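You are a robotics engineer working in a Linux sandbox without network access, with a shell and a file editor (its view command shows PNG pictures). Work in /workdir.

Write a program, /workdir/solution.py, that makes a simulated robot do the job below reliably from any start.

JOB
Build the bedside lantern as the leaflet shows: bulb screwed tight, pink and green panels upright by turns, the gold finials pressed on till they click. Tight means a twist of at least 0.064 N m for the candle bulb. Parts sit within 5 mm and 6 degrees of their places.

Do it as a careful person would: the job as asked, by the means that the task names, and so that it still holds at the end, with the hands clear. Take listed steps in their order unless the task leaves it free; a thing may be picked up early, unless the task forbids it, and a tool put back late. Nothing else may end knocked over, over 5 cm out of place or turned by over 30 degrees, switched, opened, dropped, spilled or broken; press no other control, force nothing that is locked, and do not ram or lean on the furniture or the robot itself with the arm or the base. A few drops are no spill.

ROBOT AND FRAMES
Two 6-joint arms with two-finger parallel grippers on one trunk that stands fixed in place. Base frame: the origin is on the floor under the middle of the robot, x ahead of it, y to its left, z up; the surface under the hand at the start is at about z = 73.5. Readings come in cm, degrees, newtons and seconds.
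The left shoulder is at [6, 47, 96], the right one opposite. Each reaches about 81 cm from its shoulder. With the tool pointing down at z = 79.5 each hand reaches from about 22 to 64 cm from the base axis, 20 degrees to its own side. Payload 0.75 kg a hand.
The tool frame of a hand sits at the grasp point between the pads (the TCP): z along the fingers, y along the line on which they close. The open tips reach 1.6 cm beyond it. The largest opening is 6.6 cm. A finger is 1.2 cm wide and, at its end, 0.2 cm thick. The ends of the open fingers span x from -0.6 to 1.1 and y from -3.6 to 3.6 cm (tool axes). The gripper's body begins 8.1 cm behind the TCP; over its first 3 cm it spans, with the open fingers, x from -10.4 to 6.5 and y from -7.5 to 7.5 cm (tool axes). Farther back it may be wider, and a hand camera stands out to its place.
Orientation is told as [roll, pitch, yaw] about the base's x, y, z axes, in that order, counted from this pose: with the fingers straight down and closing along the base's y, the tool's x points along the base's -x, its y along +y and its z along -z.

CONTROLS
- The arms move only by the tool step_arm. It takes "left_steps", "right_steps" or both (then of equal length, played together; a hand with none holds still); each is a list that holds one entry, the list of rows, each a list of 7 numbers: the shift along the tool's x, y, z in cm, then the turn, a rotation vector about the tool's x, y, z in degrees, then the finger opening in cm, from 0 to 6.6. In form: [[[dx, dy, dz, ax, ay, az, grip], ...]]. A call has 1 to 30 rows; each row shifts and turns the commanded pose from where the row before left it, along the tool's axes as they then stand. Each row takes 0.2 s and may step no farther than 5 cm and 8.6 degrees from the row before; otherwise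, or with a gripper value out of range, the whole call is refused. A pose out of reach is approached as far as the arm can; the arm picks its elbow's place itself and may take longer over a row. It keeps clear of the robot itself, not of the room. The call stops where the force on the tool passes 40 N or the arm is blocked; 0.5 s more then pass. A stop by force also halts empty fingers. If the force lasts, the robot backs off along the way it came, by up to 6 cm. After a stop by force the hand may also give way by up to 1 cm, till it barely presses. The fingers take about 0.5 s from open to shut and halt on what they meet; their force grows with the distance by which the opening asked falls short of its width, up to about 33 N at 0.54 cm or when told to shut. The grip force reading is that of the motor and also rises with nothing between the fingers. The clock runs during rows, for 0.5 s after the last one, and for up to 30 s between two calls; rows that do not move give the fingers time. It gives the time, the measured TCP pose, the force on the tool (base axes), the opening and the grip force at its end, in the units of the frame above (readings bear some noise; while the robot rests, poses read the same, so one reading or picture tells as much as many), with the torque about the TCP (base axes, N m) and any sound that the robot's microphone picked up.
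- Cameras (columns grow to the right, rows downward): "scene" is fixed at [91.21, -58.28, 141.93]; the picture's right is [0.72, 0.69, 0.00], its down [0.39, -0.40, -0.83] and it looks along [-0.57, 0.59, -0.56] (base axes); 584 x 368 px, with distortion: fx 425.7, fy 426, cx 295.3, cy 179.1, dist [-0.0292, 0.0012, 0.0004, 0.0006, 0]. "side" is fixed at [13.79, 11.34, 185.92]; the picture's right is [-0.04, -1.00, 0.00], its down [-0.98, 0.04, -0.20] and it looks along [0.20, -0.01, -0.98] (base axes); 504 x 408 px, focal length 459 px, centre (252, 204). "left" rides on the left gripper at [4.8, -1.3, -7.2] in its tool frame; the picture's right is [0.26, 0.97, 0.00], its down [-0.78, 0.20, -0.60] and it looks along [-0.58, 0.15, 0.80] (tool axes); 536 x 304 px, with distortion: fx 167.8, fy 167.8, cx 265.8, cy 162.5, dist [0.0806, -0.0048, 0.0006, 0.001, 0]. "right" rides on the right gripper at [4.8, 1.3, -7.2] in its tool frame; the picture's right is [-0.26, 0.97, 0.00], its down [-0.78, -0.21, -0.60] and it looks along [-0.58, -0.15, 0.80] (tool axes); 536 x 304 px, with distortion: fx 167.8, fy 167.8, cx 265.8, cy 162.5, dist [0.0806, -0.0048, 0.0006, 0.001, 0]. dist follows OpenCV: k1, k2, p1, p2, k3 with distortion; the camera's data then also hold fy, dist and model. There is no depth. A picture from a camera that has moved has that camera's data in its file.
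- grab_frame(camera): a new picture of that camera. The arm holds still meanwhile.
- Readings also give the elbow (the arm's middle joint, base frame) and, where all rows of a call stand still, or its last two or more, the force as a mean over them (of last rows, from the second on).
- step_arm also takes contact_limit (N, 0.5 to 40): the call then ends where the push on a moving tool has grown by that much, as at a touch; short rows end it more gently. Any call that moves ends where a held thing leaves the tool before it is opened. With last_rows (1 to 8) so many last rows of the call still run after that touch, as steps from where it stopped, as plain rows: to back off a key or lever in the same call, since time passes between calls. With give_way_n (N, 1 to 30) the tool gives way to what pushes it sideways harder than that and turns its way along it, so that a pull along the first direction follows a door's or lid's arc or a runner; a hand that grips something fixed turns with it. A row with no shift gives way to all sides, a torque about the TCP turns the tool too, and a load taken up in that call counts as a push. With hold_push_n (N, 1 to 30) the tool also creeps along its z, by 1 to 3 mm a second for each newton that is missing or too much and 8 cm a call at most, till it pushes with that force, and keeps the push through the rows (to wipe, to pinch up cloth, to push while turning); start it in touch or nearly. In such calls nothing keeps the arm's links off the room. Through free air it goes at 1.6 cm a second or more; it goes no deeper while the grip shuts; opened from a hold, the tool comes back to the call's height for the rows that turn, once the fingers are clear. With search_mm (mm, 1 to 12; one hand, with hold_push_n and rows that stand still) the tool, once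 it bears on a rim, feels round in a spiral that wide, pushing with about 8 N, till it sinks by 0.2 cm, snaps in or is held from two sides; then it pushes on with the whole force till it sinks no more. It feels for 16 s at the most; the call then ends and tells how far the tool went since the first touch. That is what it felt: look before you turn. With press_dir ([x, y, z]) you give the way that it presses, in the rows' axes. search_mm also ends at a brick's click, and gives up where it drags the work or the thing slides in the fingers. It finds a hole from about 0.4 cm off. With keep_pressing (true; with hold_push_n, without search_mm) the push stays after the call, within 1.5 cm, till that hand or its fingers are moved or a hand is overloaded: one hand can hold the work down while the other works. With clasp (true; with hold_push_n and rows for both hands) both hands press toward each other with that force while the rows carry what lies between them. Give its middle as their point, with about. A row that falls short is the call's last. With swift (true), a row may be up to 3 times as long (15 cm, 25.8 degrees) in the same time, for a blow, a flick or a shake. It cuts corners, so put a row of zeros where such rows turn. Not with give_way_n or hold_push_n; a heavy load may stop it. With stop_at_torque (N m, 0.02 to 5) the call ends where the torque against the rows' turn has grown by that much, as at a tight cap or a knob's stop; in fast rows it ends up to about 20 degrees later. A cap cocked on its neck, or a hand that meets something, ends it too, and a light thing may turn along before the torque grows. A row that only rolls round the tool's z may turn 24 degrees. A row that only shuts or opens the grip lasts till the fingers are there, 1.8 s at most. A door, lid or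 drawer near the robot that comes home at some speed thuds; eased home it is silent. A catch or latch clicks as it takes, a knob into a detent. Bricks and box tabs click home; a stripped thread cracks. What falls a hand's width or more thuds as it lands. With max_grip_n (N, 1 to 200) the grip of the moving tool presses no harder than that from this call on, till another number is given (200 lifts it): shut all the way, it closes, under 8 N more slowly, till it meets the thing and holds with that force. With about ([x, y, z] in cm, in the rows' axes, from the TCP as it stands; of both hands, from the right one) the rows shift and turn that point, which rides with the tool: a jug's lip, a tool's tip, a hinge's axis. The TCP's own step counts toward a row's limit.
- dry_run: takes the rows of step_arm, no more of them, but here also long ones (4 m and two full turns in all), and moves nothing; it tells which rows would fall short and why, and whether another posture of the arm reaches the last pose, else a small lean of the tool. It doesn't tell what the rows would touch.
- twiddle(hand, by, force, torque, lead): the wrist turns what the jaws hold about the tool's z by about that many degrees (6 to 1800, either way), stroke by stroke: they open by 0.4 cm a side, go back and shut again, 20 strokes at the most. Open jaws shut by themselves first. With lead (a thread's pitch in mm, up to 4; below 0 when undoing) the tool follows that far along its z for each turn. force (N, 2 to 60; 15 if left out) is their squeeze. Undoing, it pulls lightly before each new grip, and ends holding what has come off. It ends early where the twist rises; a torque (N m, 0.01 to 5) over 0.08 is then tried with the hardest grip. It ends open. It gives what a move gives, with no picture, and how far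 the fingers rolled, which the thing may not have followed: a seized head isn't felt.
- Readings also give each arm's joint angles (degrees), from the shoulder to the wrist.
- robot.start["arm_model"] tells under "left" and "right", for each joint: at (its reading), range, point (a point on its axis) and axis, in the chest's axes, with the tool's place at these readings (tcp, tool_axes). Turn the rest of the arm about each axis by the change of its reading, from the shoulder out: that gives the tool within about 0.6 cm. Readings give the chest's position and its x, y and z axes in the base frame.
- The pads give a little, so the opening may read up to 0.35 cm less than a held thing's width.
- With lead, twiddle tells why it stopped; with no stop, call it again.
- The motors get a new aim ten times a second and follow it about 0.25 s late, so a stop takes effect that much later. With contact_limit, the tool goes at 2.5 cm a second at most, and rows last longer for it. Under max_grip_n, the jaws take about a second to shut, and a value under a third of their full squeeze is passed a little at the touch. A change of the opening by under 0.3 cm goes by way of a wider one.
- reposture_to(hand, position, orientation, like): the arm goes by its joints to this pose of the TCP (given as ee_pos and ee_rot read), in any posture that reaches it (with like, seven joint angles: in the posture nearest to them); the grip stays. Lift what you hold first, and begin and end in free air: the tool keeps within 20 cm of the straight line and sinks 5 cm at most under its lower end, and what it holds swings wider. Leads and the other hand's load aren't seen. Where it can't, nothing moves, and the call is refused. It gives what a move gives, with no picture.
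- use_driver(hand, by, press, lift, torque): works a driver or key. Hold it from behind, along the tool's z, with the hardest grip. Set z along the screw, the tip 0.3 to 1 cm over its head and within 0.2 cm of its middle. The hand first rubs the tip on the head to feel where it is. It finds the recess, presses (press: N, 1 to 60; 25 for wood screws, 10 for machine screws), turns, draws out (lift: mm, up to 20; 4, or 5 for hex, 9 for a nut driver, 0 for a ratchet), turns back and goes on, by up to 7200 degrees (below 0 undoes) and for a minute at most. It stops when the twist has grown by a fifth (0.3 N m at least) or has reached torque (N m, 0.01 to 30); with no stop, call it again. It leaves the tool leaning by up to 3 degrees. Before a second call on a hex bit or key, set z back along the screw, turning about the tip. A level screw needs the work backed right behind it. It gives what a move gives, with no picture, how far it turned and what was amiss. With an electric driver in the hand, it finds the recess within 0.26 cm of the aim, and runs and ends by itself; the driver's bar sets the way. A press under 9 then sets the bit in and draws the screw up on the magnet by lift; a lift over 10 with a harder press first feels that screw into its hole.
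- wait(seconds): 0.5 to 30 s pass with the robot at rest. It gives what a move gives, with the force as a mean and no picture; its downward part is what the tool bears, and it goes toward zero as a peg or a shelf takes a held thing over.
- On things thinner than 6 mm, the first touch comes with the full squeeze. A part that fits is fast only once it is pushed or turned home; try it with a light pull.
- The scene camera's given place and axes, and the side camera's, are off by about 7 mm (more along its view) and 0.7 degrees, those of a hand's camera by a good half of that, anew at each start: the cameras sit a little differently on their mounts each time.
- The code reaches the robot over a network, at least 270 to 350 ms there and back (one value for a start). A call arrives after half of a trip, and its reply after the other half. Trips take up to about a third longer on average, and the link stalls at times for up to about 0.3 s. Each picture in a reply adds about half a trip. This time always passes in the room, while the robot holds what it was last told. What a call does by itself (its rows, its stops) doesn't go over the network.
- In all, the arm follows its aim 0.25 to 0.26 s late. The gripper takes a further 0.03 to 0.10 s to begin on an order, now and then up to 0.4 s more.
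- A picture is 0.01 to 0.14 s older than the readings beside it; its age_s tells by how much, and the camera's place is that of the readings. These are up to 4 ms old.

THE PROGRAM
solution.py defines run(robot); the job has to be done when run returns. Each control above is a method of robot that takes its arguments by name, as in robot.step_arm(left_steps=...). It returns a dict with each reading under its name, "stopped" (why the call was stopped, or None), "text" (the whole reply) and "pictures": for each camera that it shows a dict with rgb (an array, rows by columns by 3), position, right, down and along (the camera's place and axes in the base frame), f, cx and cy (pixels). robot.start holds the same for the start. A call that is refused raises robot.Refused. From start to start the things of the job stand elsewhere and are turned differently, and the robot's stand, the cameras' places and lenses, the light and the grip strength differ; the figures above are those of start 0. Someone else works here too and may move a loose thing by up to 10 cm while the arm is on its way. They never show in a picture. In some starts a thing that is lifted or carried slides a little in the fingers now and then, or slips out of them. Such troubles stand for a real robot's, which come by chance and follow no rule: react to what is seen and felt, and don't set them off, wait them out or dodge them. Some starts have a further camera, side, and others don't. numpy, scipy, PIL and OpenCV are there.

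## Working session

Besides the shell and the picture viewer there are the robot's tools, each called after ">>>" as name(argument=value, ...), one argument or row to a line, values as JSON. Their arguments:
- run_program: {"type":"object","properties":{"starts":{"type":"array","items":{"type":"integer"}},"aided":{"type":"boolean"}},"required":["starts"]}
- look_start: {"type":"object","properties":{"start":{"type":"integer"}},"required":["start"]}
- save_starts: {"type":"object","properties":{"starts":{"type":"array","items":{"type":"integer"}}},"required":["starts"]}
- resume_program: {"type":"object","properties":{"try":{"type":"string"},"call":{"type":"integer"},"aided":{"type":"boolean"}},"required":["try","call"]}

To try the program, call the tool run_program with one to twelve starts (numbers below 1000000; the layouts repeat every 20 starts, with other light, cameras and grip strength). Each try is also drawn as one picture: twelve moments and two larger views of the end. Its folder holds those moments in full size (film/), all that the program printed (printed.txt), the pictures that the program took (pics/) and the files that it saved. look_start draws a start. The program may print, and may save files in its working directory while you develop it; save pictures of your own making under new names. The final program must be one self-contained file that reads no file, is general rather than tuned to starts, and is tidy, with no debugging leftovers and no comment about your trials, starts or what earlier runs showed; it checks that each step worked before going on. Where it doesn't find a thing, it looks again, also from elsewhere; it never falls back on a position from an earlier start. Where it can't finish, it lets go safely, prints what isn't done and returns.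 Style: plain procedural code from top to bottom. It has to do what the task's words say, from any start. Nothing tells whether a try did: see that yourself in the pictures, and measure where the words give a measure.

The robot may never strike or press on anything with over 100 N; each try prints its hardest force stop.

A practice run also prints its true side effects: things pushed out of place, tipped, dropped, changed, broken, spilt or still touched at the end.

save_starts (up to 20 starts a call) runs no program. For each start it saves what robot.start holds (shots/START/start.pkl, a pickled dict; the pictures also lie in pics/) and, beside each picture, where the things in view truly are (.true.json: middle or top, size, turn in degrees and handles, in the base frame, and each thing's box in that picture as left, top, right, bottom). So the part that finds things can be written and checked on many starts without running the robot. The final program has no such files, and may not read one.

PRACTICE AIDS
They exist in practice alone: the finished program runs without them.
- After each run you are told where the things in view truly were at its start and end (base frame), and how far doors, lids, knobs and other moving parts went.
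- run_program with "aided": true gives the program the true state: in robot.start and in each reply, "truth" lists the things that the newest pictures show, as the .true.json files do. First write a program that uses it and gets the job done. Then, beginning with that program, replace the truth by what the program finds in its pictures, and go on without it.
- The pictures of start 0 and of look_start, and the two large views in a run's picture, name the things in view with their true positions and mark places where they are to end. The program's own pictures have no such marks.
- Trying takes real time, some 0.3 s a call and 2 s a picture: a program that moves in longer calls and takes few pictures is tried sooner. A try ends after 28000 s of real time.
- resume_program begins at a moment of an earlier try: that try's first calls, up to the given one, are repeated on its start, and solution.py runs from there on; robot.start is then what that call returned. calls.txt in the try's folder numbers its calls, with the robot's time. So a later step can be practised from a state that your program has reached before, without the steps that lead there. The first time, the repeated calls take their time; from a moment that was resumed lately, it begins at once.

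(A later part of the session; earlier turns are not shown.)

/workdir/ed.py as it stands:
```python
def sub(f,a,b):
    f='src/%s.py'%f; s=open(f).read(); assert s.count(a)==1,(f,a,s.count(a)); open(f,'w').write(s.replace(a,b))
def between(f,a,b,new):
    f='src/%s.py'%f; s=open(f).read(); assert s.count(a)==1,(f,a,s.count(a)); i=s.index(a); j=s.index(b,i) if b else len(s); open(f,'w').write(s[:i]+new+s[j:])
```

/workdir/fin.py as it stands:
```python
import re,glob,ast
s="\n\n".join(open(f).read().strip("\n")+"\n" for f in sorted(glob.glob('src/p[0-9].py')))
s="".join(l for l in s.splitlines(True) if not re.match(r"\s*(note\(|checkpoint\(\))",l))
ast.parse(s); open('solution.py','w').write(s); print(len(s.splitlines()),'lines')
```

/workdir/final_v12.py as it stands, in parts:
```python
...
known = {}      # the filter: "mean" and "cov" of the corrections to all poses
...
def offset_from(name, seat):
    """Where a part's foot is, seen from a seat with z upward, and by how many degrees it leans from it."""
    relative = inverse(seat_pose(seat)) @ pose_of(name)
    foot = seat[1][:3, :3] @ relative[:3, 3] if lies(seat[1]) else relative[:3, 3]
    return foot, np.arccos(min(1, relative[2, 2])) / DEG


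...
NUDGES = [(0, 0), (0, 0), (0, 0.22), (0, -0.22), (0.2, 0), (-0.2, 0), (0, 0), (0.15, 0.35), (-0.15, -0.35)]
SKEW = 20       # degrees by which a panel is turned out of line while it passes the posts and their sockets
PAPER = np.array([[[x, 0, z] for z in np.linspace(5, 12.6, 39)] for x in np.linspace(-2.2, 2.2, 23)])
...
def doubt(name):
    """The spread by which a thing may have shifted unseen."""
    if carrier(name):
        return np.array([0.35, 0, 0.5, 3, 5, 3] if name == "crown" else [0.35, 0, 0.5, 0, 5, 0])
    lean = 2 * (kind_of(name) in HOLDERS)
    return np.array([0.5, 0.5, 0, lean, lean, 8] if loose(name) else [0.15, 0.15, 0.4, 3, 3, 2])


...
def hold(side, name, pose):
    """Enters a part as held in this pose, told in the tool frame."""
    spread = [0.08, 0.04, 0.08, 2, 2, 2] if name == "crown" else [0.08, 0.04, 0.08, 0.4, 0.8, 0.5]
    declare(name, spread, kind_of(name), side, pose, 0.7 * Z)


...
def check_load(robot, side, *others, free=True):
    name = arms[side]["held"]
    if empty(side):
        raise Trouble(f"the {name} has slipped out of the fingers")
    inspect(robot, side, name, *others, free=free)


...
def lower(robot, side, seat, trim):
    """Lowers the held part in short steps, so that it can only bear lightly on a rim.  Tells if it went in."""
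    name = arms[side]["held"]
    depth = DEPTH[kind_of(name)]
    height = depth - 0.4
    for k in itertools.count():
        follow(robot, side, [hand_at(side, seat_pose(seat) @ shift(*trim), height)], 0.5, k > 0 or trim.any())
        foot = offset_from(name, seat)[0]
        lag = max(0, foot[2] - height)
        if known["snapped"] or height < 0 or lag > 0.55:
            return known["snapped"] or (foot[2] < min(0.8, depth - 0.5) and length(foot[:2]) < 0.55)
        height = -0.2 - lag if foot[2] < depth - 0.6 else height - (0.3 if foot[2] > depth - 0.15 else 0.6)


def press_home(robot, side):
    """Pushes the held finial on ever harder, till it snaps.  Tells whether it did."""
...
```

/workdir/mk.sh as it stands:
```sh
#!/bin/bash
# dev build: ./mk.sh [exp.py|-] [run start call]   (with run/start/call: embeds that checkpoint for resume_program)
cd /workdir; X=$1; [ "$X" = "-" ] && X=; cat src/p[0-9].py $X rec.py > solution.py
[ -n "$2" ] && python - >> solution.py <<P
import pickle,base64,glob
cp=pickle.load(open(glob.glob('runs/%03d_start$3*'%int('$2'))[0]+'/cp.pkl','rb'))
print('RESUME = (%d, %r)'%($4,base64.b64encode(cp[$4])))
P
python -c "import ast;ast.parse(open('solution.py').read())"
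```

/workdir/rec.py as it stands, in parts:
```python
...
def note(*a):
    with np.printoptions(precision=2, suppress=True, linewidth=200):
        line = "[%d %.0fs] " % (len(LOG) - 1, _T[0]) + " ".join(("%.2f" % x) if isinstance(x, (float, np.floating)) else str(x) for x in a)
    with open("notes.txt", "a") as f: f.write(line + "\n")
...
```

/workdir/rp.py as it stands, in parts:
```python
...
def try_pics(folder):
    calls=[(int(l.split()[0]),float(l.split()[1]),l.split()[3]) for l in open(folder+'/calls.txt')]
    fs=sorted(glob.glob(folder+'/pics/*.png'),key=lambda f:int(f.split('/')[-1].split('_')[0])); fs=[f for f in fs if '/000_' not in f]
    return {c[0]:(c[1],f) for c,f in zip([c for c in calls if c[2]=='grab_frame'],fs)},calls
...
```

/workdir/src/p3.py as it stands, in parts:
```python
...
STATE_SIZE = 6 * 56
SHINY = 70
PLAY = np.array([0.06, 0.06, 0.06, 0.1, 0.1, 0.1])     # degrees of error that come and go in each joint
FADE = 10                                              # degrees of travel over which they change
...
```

View /workdir/v295b.png

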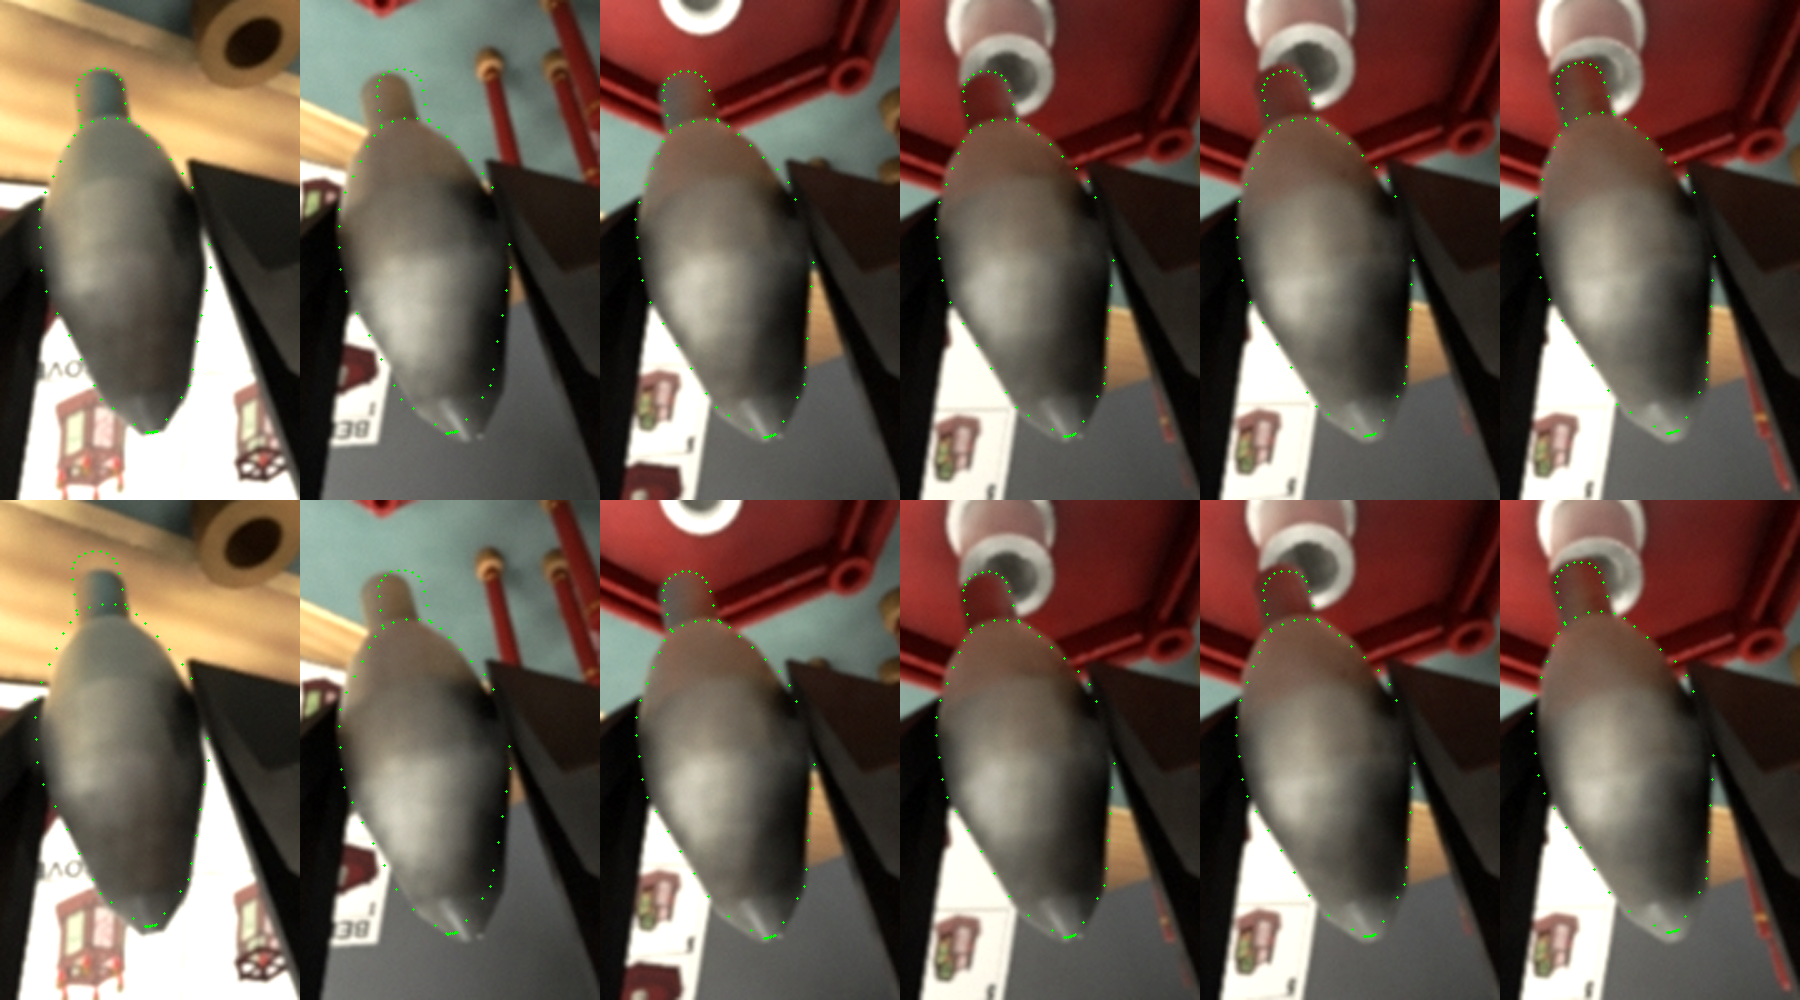

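```bash
cd /workdir; cat > e15.py <<'E'
from ed import *
sub('p3','SHINY = 70\n','')
sub('p3','/ SHINY\n','/ 70\n')
sub('p6','''SKEW = 20 ''','''ROUND_GRIPS = ("bulb", "crown")     # the pads don't square these up, so they can lean any way between them
SKEW = 20 ''')
sub('p6','[0.35, 0, 0.5, 3, 5, 3] if name == "crown" else','[0.35, 0, 0.5, 3, 5, 3] if name in ROUND_GRIPS else')
sub('p6','[0.08, 0.04, 0.08, 2, 2, 2] if name == "crown" else','[0.08, 0.04, 0.08, 2, 2, 2] if name in ROUND_GRIPS else')
sub('p6','''        if known["snapped"] or height < 0 or lag > 0.55:
''','''        if known["snapped"] or height < 0 or lag > 0.55:
            if name == "bulb":      # the rim may have swung it aside
                check_load(robot, side, seat[0], free=False)
                foot = offset_from(name, seat)[0]
                note("seen in", foot, offset_from(name, seat)[1])
''')
E
python e15.py; (OMP_NUM_THREADS=1 timeout 280 python t17.py 0 old > b0.txt 2>&1 & OMP_NUM_THREADS=1 timeout 280 python t17.py 1 old > b1.txt 2>&1 & wait); paste -d'\n' <(cat a0.txt a1.txt | grep " old ") <(cat b0.txt b1.txt | sed 's/ old / NEW /') | cut -c1-120; cat > xb.py <<'E'


def tighten(robot):
    raise RuntimeError("stop after the bulb")
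E
./mk.sh xb.py
```

```text
264 old   0.70 R 0.73 0.73 0.60 | foot(tool) -0.02 -0.12 side -0.2 pitch 0.8 
264 NEW   0.70 0.75 0.78 0.75 | foot(tool) -0.00 -0.13 side -0.2 pitch 2.3 
274 old   0.39 R 0.70 0.51 0.71 | foot(tool) 0.19 -0.24 side 0.3 pitch -4.0 
274 NEW   0.63 0.62 0.62 0.67 | foot(tool) -0.09 -0.23 side 1.4 pitch 1.1 
279 old   the bulb isn't where it was
279 NEW   the bulb isn't where it was
282 old   0.60 R 0.74 0.70 0.52 | foot(tool) 0.05 0.19 side -1.4 pitch 2.7 
282 NEW   0.84 0.77 0.71 0.83 | foot(tool) 0.24 0.09 side -0.9 pitch 1.7 
288 old   0.72 0.64 0.62 0.50 | foot(tool) 0.06 -0.08 side -0.3 pitch -0.1 
288 NEW   0.64 0.66 0.71 0.71 | foot(tool) 0.18 0.05 side -2.2 pitch -1.1 
292 old   0.78 0.61 0.58 0.60 | foot(tool) -0.12 0.05 side -0.1 pitch 0.6 
292 NEW   0.78 0.72 0.70 0.76 | foot(tool) -0.16 0.06 side 0.1 pitch 1.8 
295 old   0.34 R 0.56 0.44 0.39 | foot(tool) 0.01 -0.09 side 0.5 pitch 3.8 0.41 | foot(tool) -0.14 -0.11 side 0.5 pitch 
295 NEW   0.42 R 0.31 R 0.73 0.71 | foot(tool) 0.09 -0.63 side 6.8 pitch 3.0 0.44 R | foot(tool) 0.13 -0.82 side 7.9 pit
298 old   0.56 R 0.68 0.70 0.52 | foot(tool) -0.00 -0.02 side 0.7 pitch 2.1 
298 NEW   0.73 0.79 0.75 0.82 | foot(tool) 0.10 -0.10 side 1.4 pitch 1.4 
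265 old   0.00 out of step at 48
265 NEW   0.38 out of step at 48
276 old   0.86 0.77 0.66 0.56 | foot(tool) 0.01 -0.01 side 0.1 pitch -0.0 
276 NEW   0.71 0.65 0.75 0.73 | foot(tool) 0.10 0.03 side -0.3 pitch -0.8 
281 old   out of step at 33
281 NEW   out of step at 33
286 old   0.56 0.68 0.45 0.50 | foot(tool) -0.05 0.01 side 0.6 pitch 0.6 
286 NEW   0.62 0.63 0.68 0.75 | foot(tool) 0.05 -0.08 side 1.0 pitch -0.6 
289 old   0.62 0.74 0.81 0.64 | foot(tool) 0.12 -0.11 side -0.5 pitch -0.0 
289 NEW   0.89 0.92 0.92 0.87 | foot(tool) 0.16 -0.03 side -1.5 pitch -0.6 
294 old   0.82 0.70 0.53 0.51 | foot(tool) -0.04 -0.06 side 0.0 pitch 0.2 
294 NEW   0.61 0.60 0.65 0.72 | foot(tool) -0.06 0.02 side -0.9 pitch 1.3 
297 old   0.50 R 0.67 0.63 0.53 | foot(tool) 0.07 0.13 side -0.3 pitch 1.4 
297 NEW   0.81 0.78 0.67 0.79 | foot(tool) 0.09 0.19 side -1.3 pitch 2.1 
```

>>> run_program(
  starts=[295,274,279,265,281,288,194,213],
)

```text
start 295: the program ran to its end; ended at 129 s after 62 calls; force stops 0; side effects: none; picture: runs/031_start295/film.png
truly, at the start (base frame, cm): lantern base middle [37.5, 0.0, 77.1], turned -90.0 degrees; lantern post middle [45.5, 15.0, 82.4], turned -90.0 degrees; plum blossom panel middle [45.0, 27.2, 81.2], turned -90.0 degrees; lantern post middle [42.5, 20.0, 82.4], turned -90.0 degrees; bamboo panel middle [37.0, 27.2, 81.2], turned -90.0 degrees; lantern post middle [38.7, 15.0, 82.4], turned -90.0 degrees; plum blossom panel middle [29.0, 27.2, 81.2], turned -90.0 degrees; lantern post middle [35.7, 20.0, 82.4], turned -90.0 degrees; bamboo panel middle [45.0, 35.7, 81.2], turned -90.0 degrees; lantern post middle [31.9, 15.0, 82.4], turned -90.0 degrees; plum blossom panel middle [37.0, 35.7, 81.2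], turned -90.0 degrees; lantern post middle [28.9, 20.0, 82.4], turned -90.0 degrees; bamboo panel middle [29.0, 35.7, 81.2], turned -90.0 degrees; lantern crown middle [36.5, -22.5, 76.4], turned -90.0 degrees; gold finial middle [29.5, -35.5, 75.6], turned -90.0 degrees; gold finial middle [34.4, -37.5, 75.6], turned 96.0 degrees
truly, at the end (base frame, cm): lantern base middle [37.5, 0.0, 77.1], turned -90.0 degrees; lantern post middle [45.5, 15.0, 82.4], turned -90.0 degrees; plum blossom panel middle [45.0, 27.2, 81.2], turned -90.0 degrees; lantern post middle [42.5, 20.0, 82.4], turned -90.0 degrees; bamboo panel middle [37.0, 27.2, 81.2], turned -90.0 degrees; lantern post middle [38.7, 15.0, 82.4], turned -90.0 degrees; plum blossom panel middle [29.0, 27.2, 81.2], turned -90.0 degrees; lantern post middle [35.7, 20.0, 82.4], turned -90.0 degrees; bamboo panel middle [45.0, 35.7, 81.2], turned -90.0 degrees; lantern post middle [31.9, 15.0, 82.4], turned -90.0 degrees; plum blossom panel middle [37.0, 35.7, 81.2], turned -90.0 degrees; lantern post middle [28.9, 20.0, 82.4], turned -90.0 degrees; bamboo panel middle [29.0, 35.7, 81.2], turned -90.0 degrees; lantern crown middle [36.5, -22.5, 76.4], turned -90.0 degrees; gold finial middle [29.5, -35.5, 75.6], turned -90.0 degrees; gold finial middle [34.4, -37.5, 75.6], turned 96.0 degrees
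le "solution.py", line 1765, in build
    tighten(robot)
    ~~~~~~~^^^^^^^
  File "solution.py", line 1864, in tighten
    raise RuntimeError("stop after the bulb")
RuntimeError: stop after the bulb

start 274: the program ran to its end; ended at 129 s after 62 calls; force stops 0; side effects: none; picture: runs/031_start274/film.png
truly, at the start (base frame, cm): lantern base middle [42.9, 5.7, 77.1], turned -91.0 degrees; lantern post middle [51.1, 20.6, 82.4], turned -91.0 degrees; plum blossom panel middle [50.8, 32.8, 81.2], turned -91.0 degrees; lantern post middle [48.2, 25.6, 82.4], turned -91.0 degrees; bamboo panel middle [42.8, 32.9, 81.2], turned -91.0 degrees; lantern post middle [44.3, 20.7, 82.4], turned -91.0 degrees; plum blossom panel middle [34.8, 33.0, 81.2], turned -91.0 degrees; lantern post middle [41.4, 25.7, 82.4], turned -91.0 degrees; bamboo panel middle [50.9, 41.3, 81.2], turned -91.0 degrees; lantern post middle [37.5, 20.8, 82.4], turned -91.0 degrees; plum blossom panel middle [42.9, 41.4, 81.2], turned -91.0 degrees; lantern post middle [34.6, 25.8, 82.4], turned -91.0 degrees; bamboo panel middle [34.9, 41.5, 81.2], turned -91.0 degrees; lantern crown middle [41.6, -16.8, 76.4], turned -91.0 degrees; gold finial middle [36.8, -31.1, 75.6], turned -88.0 degrees; gold finial middle [41.8, -30.5, 75.6], turned 100.0 degrees
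truly, at the end (base frame, cm): lantern base middle [42.9, 5.7, 77.1], turned -91.0 degrees; lantern post middle [51.1, 20.6, 82.4], turned -91.0 degrees; plum blossom panel middle [50.8, 32.8, 81.2], turned -91.0 degrees; lantern post middle [48.2, 25.6, 82.4], turned -91.0 degrees; bamboo panel middle [42.8, 32.9, 81.2], turned -91.0 degrees; lantern post middle [44.3, 20.7, 82.4], turned -91.0 degrees; plum blossom panel middle [34.8, 33.0, 81.2], turned -91.0 degrees; lantern post middle [41.4, 25.7, 82.4], turned -91.0 degrees; bamboo panel middle [50.9, 41.3, 81.2], turned -91.0 degrees; lantern post middle [37.5, 20.8, 82.4], turned -91.0 degrees; plum blossom panel middle [42.9, 41.4, 81.2], turned -91.0 degrees; lantern post middle [34.6, 25.8, 82.4], turned -91.0 degrees; bamboo panel middle [34.9, 41.5, 81.2], turned -91.0 degrees; lantern crown middle [41.6, -16.8, 76.4], turned -91.0 degrees; gold finial middle [36.8, -31.1, 75.6], turned -88.0 degrees; gold finial middle [41.8, -30.5, 75.6], turned 100.0 degrees
le "solution.py", line 1765, in build
    tighten(robot)
    ~~~~~~~^^^^^^^
  File "solution.py", line 1864, in tighten
    raise RuntimeError("stop after the bulb")
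RuntimeError: stop after the bulb

start 279: the program ran to its end; ended at 128 s after 62 calls; force stops 0; side effects: none; picture: runs/031_start279/film.png
truly, at the start (base frame, cm): lantern base middle [32.8, 3.0, 77.1], turned -88.0 degrees; lantern post middle [40.3, 18.3, 82.4], turned -88.0 degrees; plum blossom panel middle [39.4, 30.4, 81.2], turned -88.0 degrees; lantern post middle [37.2, 23.2, 82.4], turned -88.0 degrees; bamboo panel middle [31.4, 30.2, 81.2], turned -88.0 degrees; lantern post middle [33.5, 18.0, 82.4], turned -88.0 degrees; plum blossom panel middle [23.4, 29.9, 81.2], turned -88.0 degrees; lantern post middle [30.4, 22.9, 82.4], turned -88.0 degrees; bamboo panel middle [39.1, 38.9, 81.2], turned -88.0 degrees; lantern post middle [26.7, 17.8, 82.4], turned -88.0 degrees; plum blossom panel middle [31.2, 38.7, 81.2], turned -88.0 degrees; lantern post middle [23.6, 22.7, 82.4], turned -88.0 degrees; bamboo panel middle [23.2, 38.4, 81.2], turned -88.0 degrees; lantern crown middle [32.6, -19.5, 76.4], turned -88.0 degrees; gold finial middle [26.0, -32.7, 75.6], turned -88.0 degrees; gold finial middle [31.5, -32.5, 75.6], turned -88.0 degrees
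truly, at the end (base frame, cm): lantern base middle [32.9, 2.8, 77.1], turned -89.0 degrees; lantern post middle [40.3, 18.3, 82.4], turned -88.0 degrees; plum blossom panel middle [39.4, 30.4, 81.2], turned -88.0 degrees; lantern post middle [37.2, 23.2, 82.4], turned -88.0 degrees; bamboo panel middle [31.4, 30.2, 81.2], turned -88.0 degrees; lantern post middle [33.5, 18.0, 82.4], turned -88.0 degrees; plum blossom panel middle [23.4, 29.9, 81.2], turned -88.0 degrees; lantern post middle [30.4, 22.9, 82.4], turned -88.0 degrees; bamboo panel middle [39.1, 38.9, 81.2], turned -88.0 degrees; lantern post middle [26.7, 17.8, 82.4], turned -88.0 degrees; plum blossom panel middle [31.2, 38.7, 81.2], turned -88.0 degrees; lantern post middle [23.6, 22.7, 82.4], turned -88.0 degrees; bamboo panel middle [23.2, 38.4, 81.2], turned -88.0 degrees; lantern crown middle [32.6, -19.5, 76.4], turned -88.0 degrees; gold finial middle [26.0, -32.7, 75.6], turned -88.0 degrees; gold finial middle [31.5, -32.5, 75.6], turned -88.0 degrees
le "solution.py", line 1765, in build
    tighten(robot)
    ~~~~~~~^^^^^^^
  File "solution.py", line 1864, in tighten
    raise RuntimeError("stop after the bulb")
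RuntimeError: stop after the bulb

start 265: the program ran to its end; ended at 121 s after 62 calls; force stops 0; side effects: none; picture: runs/031_start265/film.png
truly, at the start (base frame, cm): lantern base middle [37.5, 0.0, 77.1], turned -90.0 degrees; lantern post middle [45.5, 15.0, 82.4], turned -90.0 degrees; plum blossom panel middle [45.0, 27.2, 81.2], turned -90.0 degrees; lantern post middle [42.5, 20.0, 82.4], turned -90.0 degrees; bamboo panel middle [37.0, 27.2, 81.2], turned -90.0 degrees; lantern post middle [38.7, 15.0, 82.4], turned -90.0 degrees; plum blossom panel middle [29.0, 27.2, 81.2], turned -90.0 degrees; lantern post middle [35.7, 20.0, 82.4], turned -90.0 degrees; bamboo panel middle [45.0, 35.7, 81.2], turned -90.0 degrees; lantern post middle [31.9, 15.0, 82.4], turned -90.0 degrees; plum blossom panel middle [37.0, 35.7, 81.2], turned -90.0 degrees; lantern post middle [28.9, 20.0, 82.4], turned -90.0 degrees; bamboo panel middle [29.0, 35.7, 81.2], turned -90.0 degrees; lantern crown middle [44.1, -22.7, 76.4], turned -92.0 degrees; gold finial middle [29.5, -35.5, 75.6], turned -90.0 degrees; gold finial middle [42.6, -34.5, 75.6], turned -172.0 degrees
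truly, at the end (base frame, cm): lantern base middle [37.5, -0.1, 77.1], turned -90.0 degrees; lantern post middle [45.5, 15.0, 82.4], turned -90.0 degrees; plum blossom panel middle [45.0, 27.2, 81.2], turned -90.0 degrees; lantern post middle [42.5, 20.0, 82.4], turned -90.0 degrees; bamboo panel middle [37.0, 27.2, 81.2], turned -90.0 degrees; lantern post middle [38.7, 15.0, 82.4], turned -90.0 degrees; plum blossom panel middle [29.0, 27.2, 81.2], turned -90.0 degrees; lantern post middle [35.7, 20.0, 82.4], turned -90.0 degrees; bamboo panel middle [45.0, 35.7, 81.2], turned -90.0 degrees; lantern post middle [31.9, 15.0, 82.4], turned -90.0 degrees; plum blossom panel middle [37.0, 35.7, 81.2], turned -90.0 degrees; lantern post middle [28.9, 20.0, 82.4], turned -90.0 degrees; bamboo panel middle [29.0, 35.7, 81.2], turned -90.0 degrees; lantern crown middle [44.1, -22.7, 76.4], turned -92.0 degrees; gold finial middle [29.5, -35.5, 75.6], turned -90.0 degrees; gold finial middle [42.6, -34.5, 75.6], turned -172.0 degrees
le "solution.py", line 1765, in build
    tighten(robot)
    ~~~~~~~^^^^^^^
  File "solution.py", line 1864, in tighten
    raise RuntimeError("stop after the bulb")
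RuntimeError: stop after the bulb

start 281: the program ran to its end; ended at 137 s after 76 calls; force stops 0; side effects: none; picture: runs/031_start281/film.png
truly, at the start (base frame, cm): lantern base middle [38.7, 5.2, 77.1], turned -90.0 degrees; lantern post middle [46.7, 20.2, 82.4], turned -90.0 degrees; plum blossom panel middle [46.2, 32.4, 81.2], turned -90.0 degrees; lantern post middle [43.7, 25.2, 82.4], turned -90.0 degrees; bamboo panel middle [38.2, 32.4, 81.2], turned -90.0 degrees; lantern post middle [39.9, 20.2, 82.4], turned -90.0 degrees; plum blossom panel middle [30.2, 32.4, 81.2], turned -90.0 degrees; lantern post middle [36.9, 25.2, 82.4], turned -90.0 degrees; bamboo panel middle [46.1, 40.9, 81.2], turned -90.0 degrees; lantern post middle [33.1, 20.2, 82.4], turned -90.0 degrees; plum blossom panel middle [38.1, 40.9, 81.2], turned -90.0 degrees; lantern post middle [30.1, 25.2, 82.4], turned -90.0 degrees; bamboo panel middle [30.1, 40.9, 81.2], turned -90.0 degrees; lantern crown middle [37.8, -17.3, 76.4], turned -90.0 degrees; gold finial middle [32.8, -31.0, 75.6], turned -54.0 degrees; gold finial middle [36.4, -30.3, 75.6], turned -90.0 degrees
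truly, at the end (base frame, cm): lantern base middle [38.8, 5.2, 77.1], turned -90.0 degrees; lantern post middle [46.7, 20.2, 82.4], turned -90.0 degrees; plum blossom panel middle [46.2, 32.4, 81.2], turned -90.0 degrees; lantern post middle [43.7, 25.2, 82.4], turned -90.0 degrees; bamboo panel middle [38.2, 32.4, 81.2], turned -90.0 degrees; lantern post middle [39.9, 20.2, 82.4], turned -90.0 degrees; plum blossom panel middle [30.2, 32.4, 81.2], turned -90.0 degrees; lantern post middle [36.9, 25.2, 82.4], turned -90.0 degrees; bamboo panel middle [46.1, 40.9, 81.2], turned -90.0 degrees; lantern post middle [33.1, 20.2, 82.4], turned -90.0 degrees; plum blossom panel middle [38.1, 40.9, 81.2], turned -90.0 degrees; lantern post middle [30.1, 25.2, 82.4], turned -90.0 degrees; bamboo panel middle [30.1, 40.9, 81.2], turned -90.0 degrees; lantern crown middle [37.8, -17.3, 76.4], turned -90.0 degrees; gold finial middle [32.8, -31.0, 75.6], turned -54.0 degrees; gold finial middle [36.4, -30.3, 75.6], turned -90.0 degrees
Trouble: the bulb isn't where it was.
le "solution.py", line 1765, in build
    tighten(robot)
    ~~~~~~~^^^^^^^
  File "solution.py", line 1864, in tighten
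    raise RuntimeError("stop after the bulb")
RuntimeError: stop after the bulb

start 288: the program ran to its end; ended at 207 s after 103 calls; force stops 0; side effects: none; picture: runs/031_start288/film.png
truly, at the start (base frame, cm): lantern base middle [48.9, -4.9, 77.1], turned -4.0 degrees; lantern post middle [52.0, 10.6, 82.4], turned -90.0 degrees; plum blossom panel middle [51.5, 22.8, 81.2], turned -90.0 degrees; lantern post middle [49.0, 15.6, 82.4], turned -90.0 degrees; bamboo panel middle [43.5, 22.8, 81.2], turned -90.0 degrees; lantern post middle [45.2, 10.6, 82.4], turned -90.0 degrees; plum blossom panel middle [35.5, 22.8, 81.2], turned -90.0 degrees; lantern post middle [42.2, 15.6, 82.4], turned -90.0 degrees; bamboo panel middle [51.5, 31.3, 81.2], turned -90.0 degrees; lantern post middle [38.4, 10.6, 82.4], turned -90.0 degrees; plum blossom panel middle [43.5, 31.3, 81.2], turned -90.0 degrees; lantern post middle [35.4, 15.6, 82.4], turned -90.0 degrees; bamboo panel middle [35.5, 31.3, 81.2], turned -90.0 degrees; lantern crown middle [42.9, -26.9, 76.4], turned -90.0 degrees; gold finial middle [35.9, -39.9, 75.6], turned -90.0 degrees; gold finial middle [45.1, -42.3, 75.6], turned 148.0 degrees
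truly, at the end (base frame, cm): lantern base middle [46.0, -2.1, 77.1], turned -2.0 degrees; lantern post middle [52.0, 10.6, 82.4], turned -90.0 degrees; plum blossom panel middle [51.5, 22.8, 81.2], turned -90.0 degrees; lantern post middle [49.0, 15.6, 82.4], turned -90.0 degrees; bamboo panel middle [43.5, 22.8, 81.2], turned -90.0 degrees; lantern post middle [45.2, 10.6, 82.4], turned -90.0 degrees; plum blossom panel middle [35.5, 22.8, 81.2], turned -90.0 degrees; lantern post middle [42.2, 15.6, 82.4], turned -90.0 degrees; bamboo panel middle [51.5, 31.3, 81.2], turned -90.0 degrees; lantern post middle [38.4, 10.6, 82.4], turned -90.0 degrees; plum blossom panel middle [43.5, 31.3, 81.2], turned -90.0 degrees; lantern post middle [35.4, 15.6, 82.4], turned -90.0 degrees; bamboo panel middle [35.5, 31.3, 81.2], turned -90.0 degrees; lantern crown middle [42.9, -26.9, 76.4], turned -90.0 degrees; gold finial middle [35.9, -39.9, 75.6], turned -90.0 degrees; gold finial middle [45.1, -42.3, 75.6], turned 148.0 degrees
le "solution.py", line 1765, in build
    tighten(robot)
    ~~~~~~~^^^^^^^
  File "solution.py", line 1864, in tighten
    raise RuntimeError("stop after the bulb")
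RuntimeError: stop after the bulb

start 194: the program ran to its end; ended at 124 s after 63 calls; force stops 0; side effects: none; picture: runs/031_start194/film.png
truly, at the start (base frame, cm): lantern base middle [42.9, 5.7, 77.1], turned -91.0 degrees; lantern post middle [51.1, 20.6, 82.4], turned -91.0 degrees; plum blossom panel middle [50.8, 32.8, 81.2], turned -91.0 degrees; lantern post middle [48.2, 25.6, 82.4], turned -91.0 degrees; bamboo panel middle [42.8, 32.9, 81.2], turned -91.0 degrees; lantern post middle [44.3, 20.7, 82.4], turned -91.0 degrees; plum blossom panel middle [34.8, 33.0, 81.2], turned -91.0 degrees; lantern post middle [41.4, 25.7, 82.4], turned -91.0 degrees; bamboo panel middle [50.9, 41.3, 81.2], turned -91.0 degrees; lantern post middle [37.5, 20.8, 82.4], turned -91.0 degrees; plum blossom panel middle [42.9, 41.4, 81.2], turned -91.0 degrees; lantern post middle [34.6, 25.8, 82.4], turned -91.0 degrees; bamboo panel middle [34.9, 41.5, 81.2], turned -91.0 degrees; lantern crown middle [41.6, -16.8, 76.4], turned -91.0 degrees; gold finial middle [36.8, -31.1, 75.6], turned -88.0 degrees; gold finial middle [41.7, -30.5, 75.6], turned 100.0 degrees
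truly, at the end (base frame, cm): lantern base middle [42.9, 5.7, 77.1], turned -91.0 degrees; lantern post middle [51.1, 20.6, 82.4], turned -91.0 degrees; plum blossom panel middle [50.8, 32.8, 81.2], turned -91.0 degrees; lantern post middle [48.2, 25.6, 82.4], turned -91.0 degrees; bamboo panel middle [42.8, 32.9, 81.2], turned -91.0 degrees; lantern post middle [44.3, 20.7, 82.4], turned -91.0 degrees; plum blossom panel middle [34.8, 33.0, 81.2], turned -91.0 degrees; lantern post middle [41.4, 25.7, 82.4], turned -91.0 degrees; bamboo panel middle [50.9, 41.3, 81.2], turned -91.0 degrees; lantern post middle [37.5, 20.8, 82.4], turned -91.0 degrees; plum blossom panel middle [42.9, 41.4, 81.2], turned -91.0 degrees; lantern post middle [34.6, 25.8, 82.4], turned -91.0 degrees; bamboo panel middle [34.9, 41.5, 81.2], turned -91.0 degrees; lantern crown middle [41.6, -16.8, 76.4], turned -91.0 degrees; gold finial middle [36.8, -31.1, 75.6], turned -88.0 degrees; gold finial middle [41.7, -30.5, 75.6], turned 100.0 degrees
le "solution.py", line 1765, in build
    tighten(robot)
    ~~~~~~~^^^^^^^
  File "solution.py", line 1864, in tighten
    raise RuntimeError("stop after the bulb")
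RuntimeError: stop after the bulb

start 213: the program ran to its end; ended at 119 s after 55 calls; force stops 0; side effects: none; picture: runs/031_start213/film.png
truly, at the start (base frame, cm): lantern base middle [28.8, 3.1, 77.1], turned -91.0 degrees; lantern post middle [37.0, 18.0, 82.4], turned -91.0 degrees; plum blossom panel middle [36.6, 30.2, 81.2], turned -91.0 degrees; lantern post middle [34.1, 23.0, 82.4], turned -91.0 degrees; bamboo panel middle [28.6, 30.3, 81.2], turned -91.0 degrees; lantern post middle [30.2, 18.0, 82.4], turned -91.0 degrees; plum blossom panel middle [20.7, 30.4, 81.2], turned -91.0 degrees; lantern post middle [27.3, 23.1, 82.4], turned -91.0 degrees; bamboo panel middle [36.8, 38.7, 81.2], turned -91.0 degrees; lantern post middle [23.4, 18.1, 82.4], turned -91.0 degrees; plum blossom panel middle [28.8, 38.8, 81.2], turned -91.0 degrees; lantern post middle [20.5, 23.2, 82.4], turned -91.0 degrees; bamboo panel middle [20.8, 38.9, 81.2], turned -91.0 degrees; lantern crown middle [27.5, -19.4, 76.4], turned -91.0 degrees; gold finial middle [20.4, -32.3, 75.6], turned -91.0 degrees; gold finial middle [27.6, -35.3, 75.6], turned 51.0 degrees
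truly, at the end (base frame, cm): lantern base middle [28.8, 3.1, 77.1], turned -91.0 degrees; lantern post middle [37.0, 18.0, 82.4], turned -91.0 degrees; plum blossom panel middle [36.6, 30.2, 81.2], turned -91.0 degrees; lantern post middle [34.1, 23.0, 82.4], turned -91.0 degrees; bamboo panel middle [28.6, 30.3, 81.2], turned -91.0 degrees; lantern post middle [30.2, 18.0, 82.4], turned -91.0 degrees; plum blossom panel middle [20.7, 30.4, 81.2], turned -91.0 degrees; lantern post middle [27.3, 23.1, 82.4], turned -91.0 degrees; bamboo panel middle [36.8, 38.7, 81.2], turned -91.0 degrees; lantern post middle [23.4, 18.1, 82.4], turned -91.0 degrees; plum blossom panel middle [28.8, 38.8, 81.2], turned -91.0 degrees; lantern post middle [20.5, 23.2, 82.4], turned -91.0 degrees; bamboo panel middle [20.8, 38.9, 81.2], turned -91.0 degrees; lantern crown middle [27.5, -19.4, 76.4], turned -91.0 degrees; gold finial middle [20.4, -32.3, 75.6], turned -91.0 degrees; gold finial middle [27.6, -35.3, 75.6], turned 51.0 degrees
le "solution.py", line 1765, in build
    tighten(robot)
    ~~~~~~~^^^^^^^
  File "solution.py", line 1864, in tighten
    raise RuntimeError("stop after the bulb")
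RuntimeError: stop after the bulb
```

```bash
cd /workdir; cp final_v12.py solution.py; for s in 295 274 279 265 281 288 194 213; do echo "== $s"; grep -E "\] (hover|seen in|placed|again|TROUBLE|held|drawn|opening|sits)" runs/031_start$s/notes.txt | cut -c1-110; done; cat > t19.py <<'E'
import glob,cv2,numpy as np
from rp import *
ims=[]
for f in sorted(glob.glob('runs/031_*')):
    P,_=try_pics(f); ks=[k for k in sorted(P) if P[k][1].endswith('right.png')]; row=[]
    for k in ks[-4:-1]:
        im=cv2.imread(P[k][1])[50:270,190:350]; im=np.clip(im*1.4,0,255).astype(np.uint8); cv2.putText(im,f[-3:]+':%d'%k,(3,15),0,.5,(0,255,255),1); row.append(im)
    ims.append(np.vstack(row))
cv2.imwrite('v31.png',np.hstack(ims))
E
python t19.py
```

```text
== 295
[35 90s] again bulb 0.42 0.44 [-0.01  0.1  -0.    0.    0.   -0.7 ] 0
[38 95s] opening 3.31
[40 97s] held [ 0.02  0.01  0.09  1.58 -2.51 -1.38]
[45 106s] again bulb 0.67 0.65 [ 0.03  0.    0.02 -0.42 -0.29 -1.25] 0
[48 111s] again bulb 0.67 0.65 [ 0.08  0.   -0.06 -0.12 -0.6  -0.87] 0
[51 115s] again bulb 0.63 0.65 [ 0.06  0.   -0.06 -0.65 -0.64 -1.88] 0
[51 115s] hover [ 0.03 -0.06  1.72] 0.10 [ 0.06  0.01  0.1   1.31 -2.81 -2.27]
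[56 121s] again bulb 0.66 0.69 [-0.05 -0.    0.06 -1.33  0.55 -0.88] 0
[56 121s] seen in [ 0.04  0.03 -0.1 ] 0.08
[62 128s] placed bulb [ 0.01  0.02 -0.1 ] 0.55
[62 128s] sits [('bulb', array([ 0.02,  0.02, -0.1 ]), np.float64(0.5467273104468867))]
== 274
[38 94s] opening 3.31
[40 96s] again bulb 0.66 0.63 [-0.06 -0.    0.03 -1.01  1.79 -0.82] 0
[40 96s] held [-0.02  0.01  0.06  0.2   0.62 -0.15]
[45 106s] again bulb 0.57 0.62 [ 0.06  0.   -0.03  0.05 -3.7  -1.11] 0
[48 110s] again bulb 0.57 0.61 [ 0.06  0.   -0.05  0.3  -3.32 -0.42] 0
[51 114s] again bulb 0.59 0.63 [ 0.06  0.   -0.04  0.6  -2.86  0.02] 0
[51 114s] hover [-0.09  0.02  1.74] 0.33 [-0.02  0.    0.07 -0.31  0.3  -0.77]
[56 120s] seen in [ 0.02  0.03 -0.11] 0.28
[62 128s] placed bulb [ 0.    0.02 -0.17] 0.71
[62 128s] sits [('bulb', array([ 0.01,  0.01, -0.17]), np.float64(0.7072586187526702))]
== 279
[37 92s] again bulb 0.45 0.50 [ 0.01  0.05 -0.    0.    0.   -0.01] 0
[38 94s] opening 3.32
[40 96s] again bulb 0.42 0.55 [-0.21 -0.    0.34  0.84  3.55 -0.13] 0
[40 96s] held [-0.24 -0.03  0.3   2.07  3.54 -0.73]
[45 105s] again bulb 0.57 0.61 [ 0.05  0.   -0.02 -0.03  0.75 -0.32] 0
[48 110s] again bulb 0.50 0.37 [ 0.19  0.   -0.47 -2.38 -1.48 -1.01] 0
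[51 113s] again bulb 0.66 0.66 [-0.04  0.   -0.01  0.03 -2.23 -1.26] 0
[51 113s] hover [-0.09 -0.16  1.71] 0.17 [-0.23 -0.03  0.3   2.02  3.59 -0.99]
[56 120s] again bulb 0.56 0.70 [-0.01  0.   -0.01 -0.27  3.27 -0.56] 0
[56 120s] seen in [-0.1  -0.09 -0.15] 3.40
[62 127s] placed bulb [ 0.    0.04 -0.15] 0.70
[62 127s] sits [('bulb', array([ 0.01,  0.03, -0.15]), np.float64(0.697668368460391))]
== 265
[35 82s] again bulb 0.58 0.53 [-0.04  0.   -0.01  0.    0.   -6.04] 0
[38 87s] opening 3.33
[40 89s] again bulb 0.56 0.59 [-0.05 -0.01  0.07 -0.56  1.41  0.15] 0
[40 89s] held [ 0.08  0.    0.18  0.23  1.32 -1.21]
[45 98s] again bulb 0.65 0.68 [ 0.02 -0.    0.02 -0.7   1.67 -0.95] 0
[48 103s] again bulb 0.68 0.72 [ 0.05 -0.   -0.06 -0.2  -1.48 -2.54] 0
[51 106s] again bulb 0.58 0.62 [ 0.07 -0.   -0.01 -0.86  3.92 -0.6 ] 0
[51 106s] hover [-0.1  -0.09  1.71] 0.33 [ 0.08  0.    0.19  0.24  1.16 -0.73]
[56 112s] again bulb 0.71 0.77 [-0.03 -0.    0.03 -0.84  2.16 -0.41] 0
[56 112s] seen in [ 0.06  0.06 -0.1 ] 0.10
[62 120s] placed bulb [ 0.01  0.01 -0.11] 0.55
[62 120s] sits [('bulb', array([ 0.01,  0.01, -0.11]), np.float64(0.5468071847741834))]
== 281
[34 79s] again bulb 0.40 0.48 [-0.16  0.19 -0.    0.    0.   -0.84] 0
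[36 81s] again bulb 0.38 0.49 [-0.15  0.18 -0.    0.    0.    4.47] 0
[36 81s] TROUBLE the bulb isn't where it was
[52 106s] opening 3.33
[54 108s] again bulb 0.67 0.66 [-0.01 -0.    0.02 -0.28 -0.26  0.  ] 0
[54 108s] held [-0.01 -0.01  0.05 -0.59 -0.91  0.89]
[59 117s] again bulb 0.70 0.70 [-0.02  0.    0.03  0.09 -0.17  1.02] 0
[62 120s] again bulb 0.70 0.67 [-0.06  0.    0.04  0.36  0.62  0.49] 0
[65 124s] hover [-0.   -0.03  1.64] 0.07 [-0.03 -0.    0.08 -0.09 -0.75  2.21]
[70 130s] seen in [-0.02 -0.02 -0.11] 0.11
[76 136s] placed bulb [ 0.03 -0.   -0.1 ] 0.15
[76 136s] sits [('bulb', array([ 0.02, -0.02, -0.1 ]), np.float64(0.14673998841083355))]
== 288
[66 151s] opening 2.58
[72 161s] drawn [46.15 -2.02 74.41] [-3  3  0] 57.73
[78 170s] again bulb 0.46 0.41 [-0.02  0.   -0.    0.    0.   -0.72] 0
[79 172s] opening 3.32
[81 174s] again bulb 0.49 0.51 [-0.03 -0.    0.06 -0.33  1.12  0.41] 0
[81 174s] held [-0.01  0.01  0.07  0.26  0.96  0.06]
[86 184s] again bulb 0.61 0.64 [-0.04 -0.    0.09 -0.6   2.52  0.39] 0
[89 188s] again bulb 0.62 0.66 [ 0.09 -0.   -0.03  0.04  1.79  0.59] 0
[92 192s] again bulb 0.65 0.67 [-0.07 -0.    0.16 -1.56  5.96  0.72] 0
[92 192s] hover [-0.07  0.01  1.78] 0.16 [-0.04  0.    0.08  0.21  1.06 -0.19]
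[97 198s] again bulb 0.71 0.73 [-0.08 -0.    0.11 -0.92  2.99  0.57] 0
[97 198s] seen in [ 0.02  0.02 -0.12] 0.29
[103 205s] placed bulb [ 0.01  0.02 -0.19] 0.82
[103 205s] sits [('bulb', array([ 0.02,  0.  , -0.19]), np.float64(0.8204179582902033))]
== 194
[39 92s] opening 3.32
[41 94s] again bulb 0.62 0.67 [-0.05 -0.    0.05 -0.81  1.6  -0.31] 0
[41 94s] held [-0.04  0.01  0.06 -0.77  0.29  0.24]
[46 103s] again bulb 0.58 0.66 [ 0.01  0.    0.   -0.1  -2.38 -0.87] 0
[49 107s] again bulb 0.57 0.63 [ 0.1   0.   -0.1  -0.02 -3.11 -1.23] 0
[52 111s] again bulb 0.58 0.52 [ 0.07  0.   -0.06 -0.23  0.53 -0.58] 0
[52 111s] hover [ 0.05 -0.02  2.03] 0.12 [-0.05 -0.    0.08 -1.46  0.36 -0.74]
[57 117s] again bulb 0.71 0.75 [-0.06 -0.    0.05 -0.54  1.93 -0.38] 0
[57 117s] seen in [ 0.03  0.06 -0.12] 0.18
[63 123s] placed bulb [ 0.02  0.02 -0.11] 0.27
[63 123s] sits [('bulb', array([ 0.03,  0.01, -0.11]), np.float64(0.26923159935307944))]
== 213
[38 93s] opening 3.32
[40 95s] again bulb 0.70 0.64 [-0.02  0.    0.11 -0.75  1.98 -1.08] 0
[40 95s] held [ 0.    0.01  0.09 -0.08 -0.14  0.04]
[43 102s] again bulb 0.72 0.62 [ 0.01  0.01 -0.06  0.96 -0.16 -0.56] 0
[45 105s] again bulb 0.62 0.63 [-0.06 -0.01  0.04  0.22  0.4  -0.93] 0
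[47 108s] again bulb 0.69 0.65 [ 0.   -0.    0.13 -0.56  3.06 -0.96] 0
[47 108s] hover [ 0.03 -0.05  1.46] 0.36 [-0.01  0.01  0.1   0.13  0.23 -0.53]
[51 113s] again bulb 0.65 0.62 [-0.01 -0.    0.09 -0.32  1.95 -1.05] 0
[51 113s] seen in [ 0.04  0.06 -0.07] 0.07
[55 119s] placed bulb [ 0.01  0.   -0.13] 0.74
[55 119s] sits [('bulb', array([ 0.01,  0.  , -0.13]), np.float64(0.7416780622242404))]
```

View /workdir/v31.png

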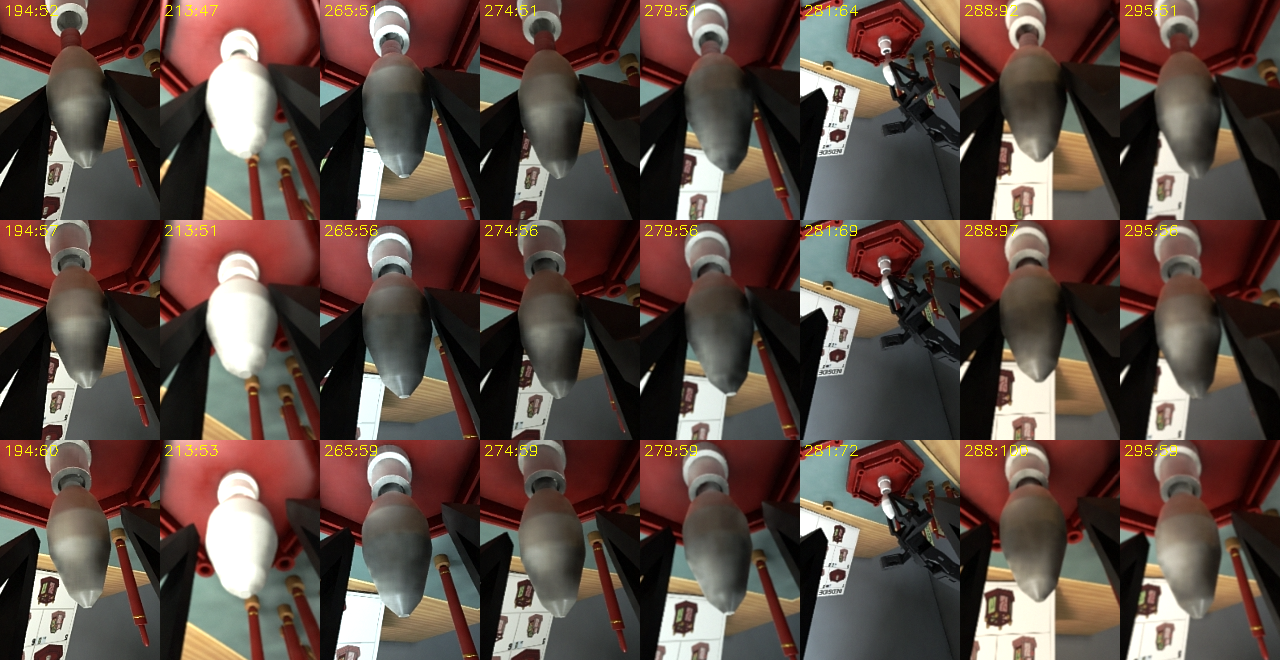

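```bash
cd /workdir; python fin.py; cp solution.py final_v13.py; rm -rf src_v13; cp -r src src_v13; diff final_v12.py solution.py; awk 'length>120' solution.py | wc -l; grep -nE "note\(|checkpoint|open\(|pickle" solution.py; for s in 300 303 304 305 307 310 311 313 315 316 319 328; do ls -d runs/*_start$s 2>/dev/null; done; md5sum solution.py
```

```text
1836 lines
404c404,405
<     keep = own & (behind[1] > -0.6) & (length(step) > 22)
---
>     shiny = np.array([name == "bulb" and carrier(name) == picture["camera"] for name in names])[owner]
>     keep = own & (behind[1] > -0.6) & ((length(step) > 22) | shiny)
406c407
<     edges = {"owner": owner, "point": point, "normal": normal, "pixel": pixel, "weight": weight,
---
>     edges = {"owner": owner, "point": point, "normal": normal, "pixel": pixel, "weight": weight, "shiny": shiny,
431a433,434
>     # between the fingers the bulb mirrors what is round it, so any step of colour will do
>     response[edges["shiny"]] = length((inner - outer)[edges["shiny"], :, :3]) / 70
1169a1173
> ROUND_GRIPS = ("bulb", "crown")     # the pads don't square these up, so they can lean any way between them
1178c1182
<         return np.array([0.35, 0, 0.5, 3, 5, 3] if name == "crown" else [0.35, 0, 0.5, 0, 5, 0])
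---
>         return np.array([0.35, 0, 0.5, 3, 5, 3] if name in ROUND_GRIPS else [0.35, 0, 0.5, 0, 5, 0])
1202c1206
<     spread = [0.08, 0.04, 0.08, 2, 2, 2] if name == "crown" else [0.08, 0.04, 0.08, 0.4, 0.8, 0.5]
---
>     spread = [0.08, 0.04, 0.08, 2, 2, 2] if name in ROUND_GRIPS else [0.08, 0.04, 0.08, 0.4, 0.8, 0.5]
1254c1258,1259
<         if due < 8 or met > due * (0.8 if carrier(name) else 0.55) or (name == "bulb" and "base" in names):
---
>         seated = name == "bulb" and "base" in names and not carrier(name)
>         if due < 8 or met > due * (0.8 if carrier(name) else 0.55) or seated:
1411a1417,1419
>             if name == "bulb":      # the rim may have swung it aside
>                 check_load(robot, side, seat[0], free=False)
>                 foot = offset_from(name, seat)[0]
0
c2078d00d3c723f01290a168454682dc  solution.py
```

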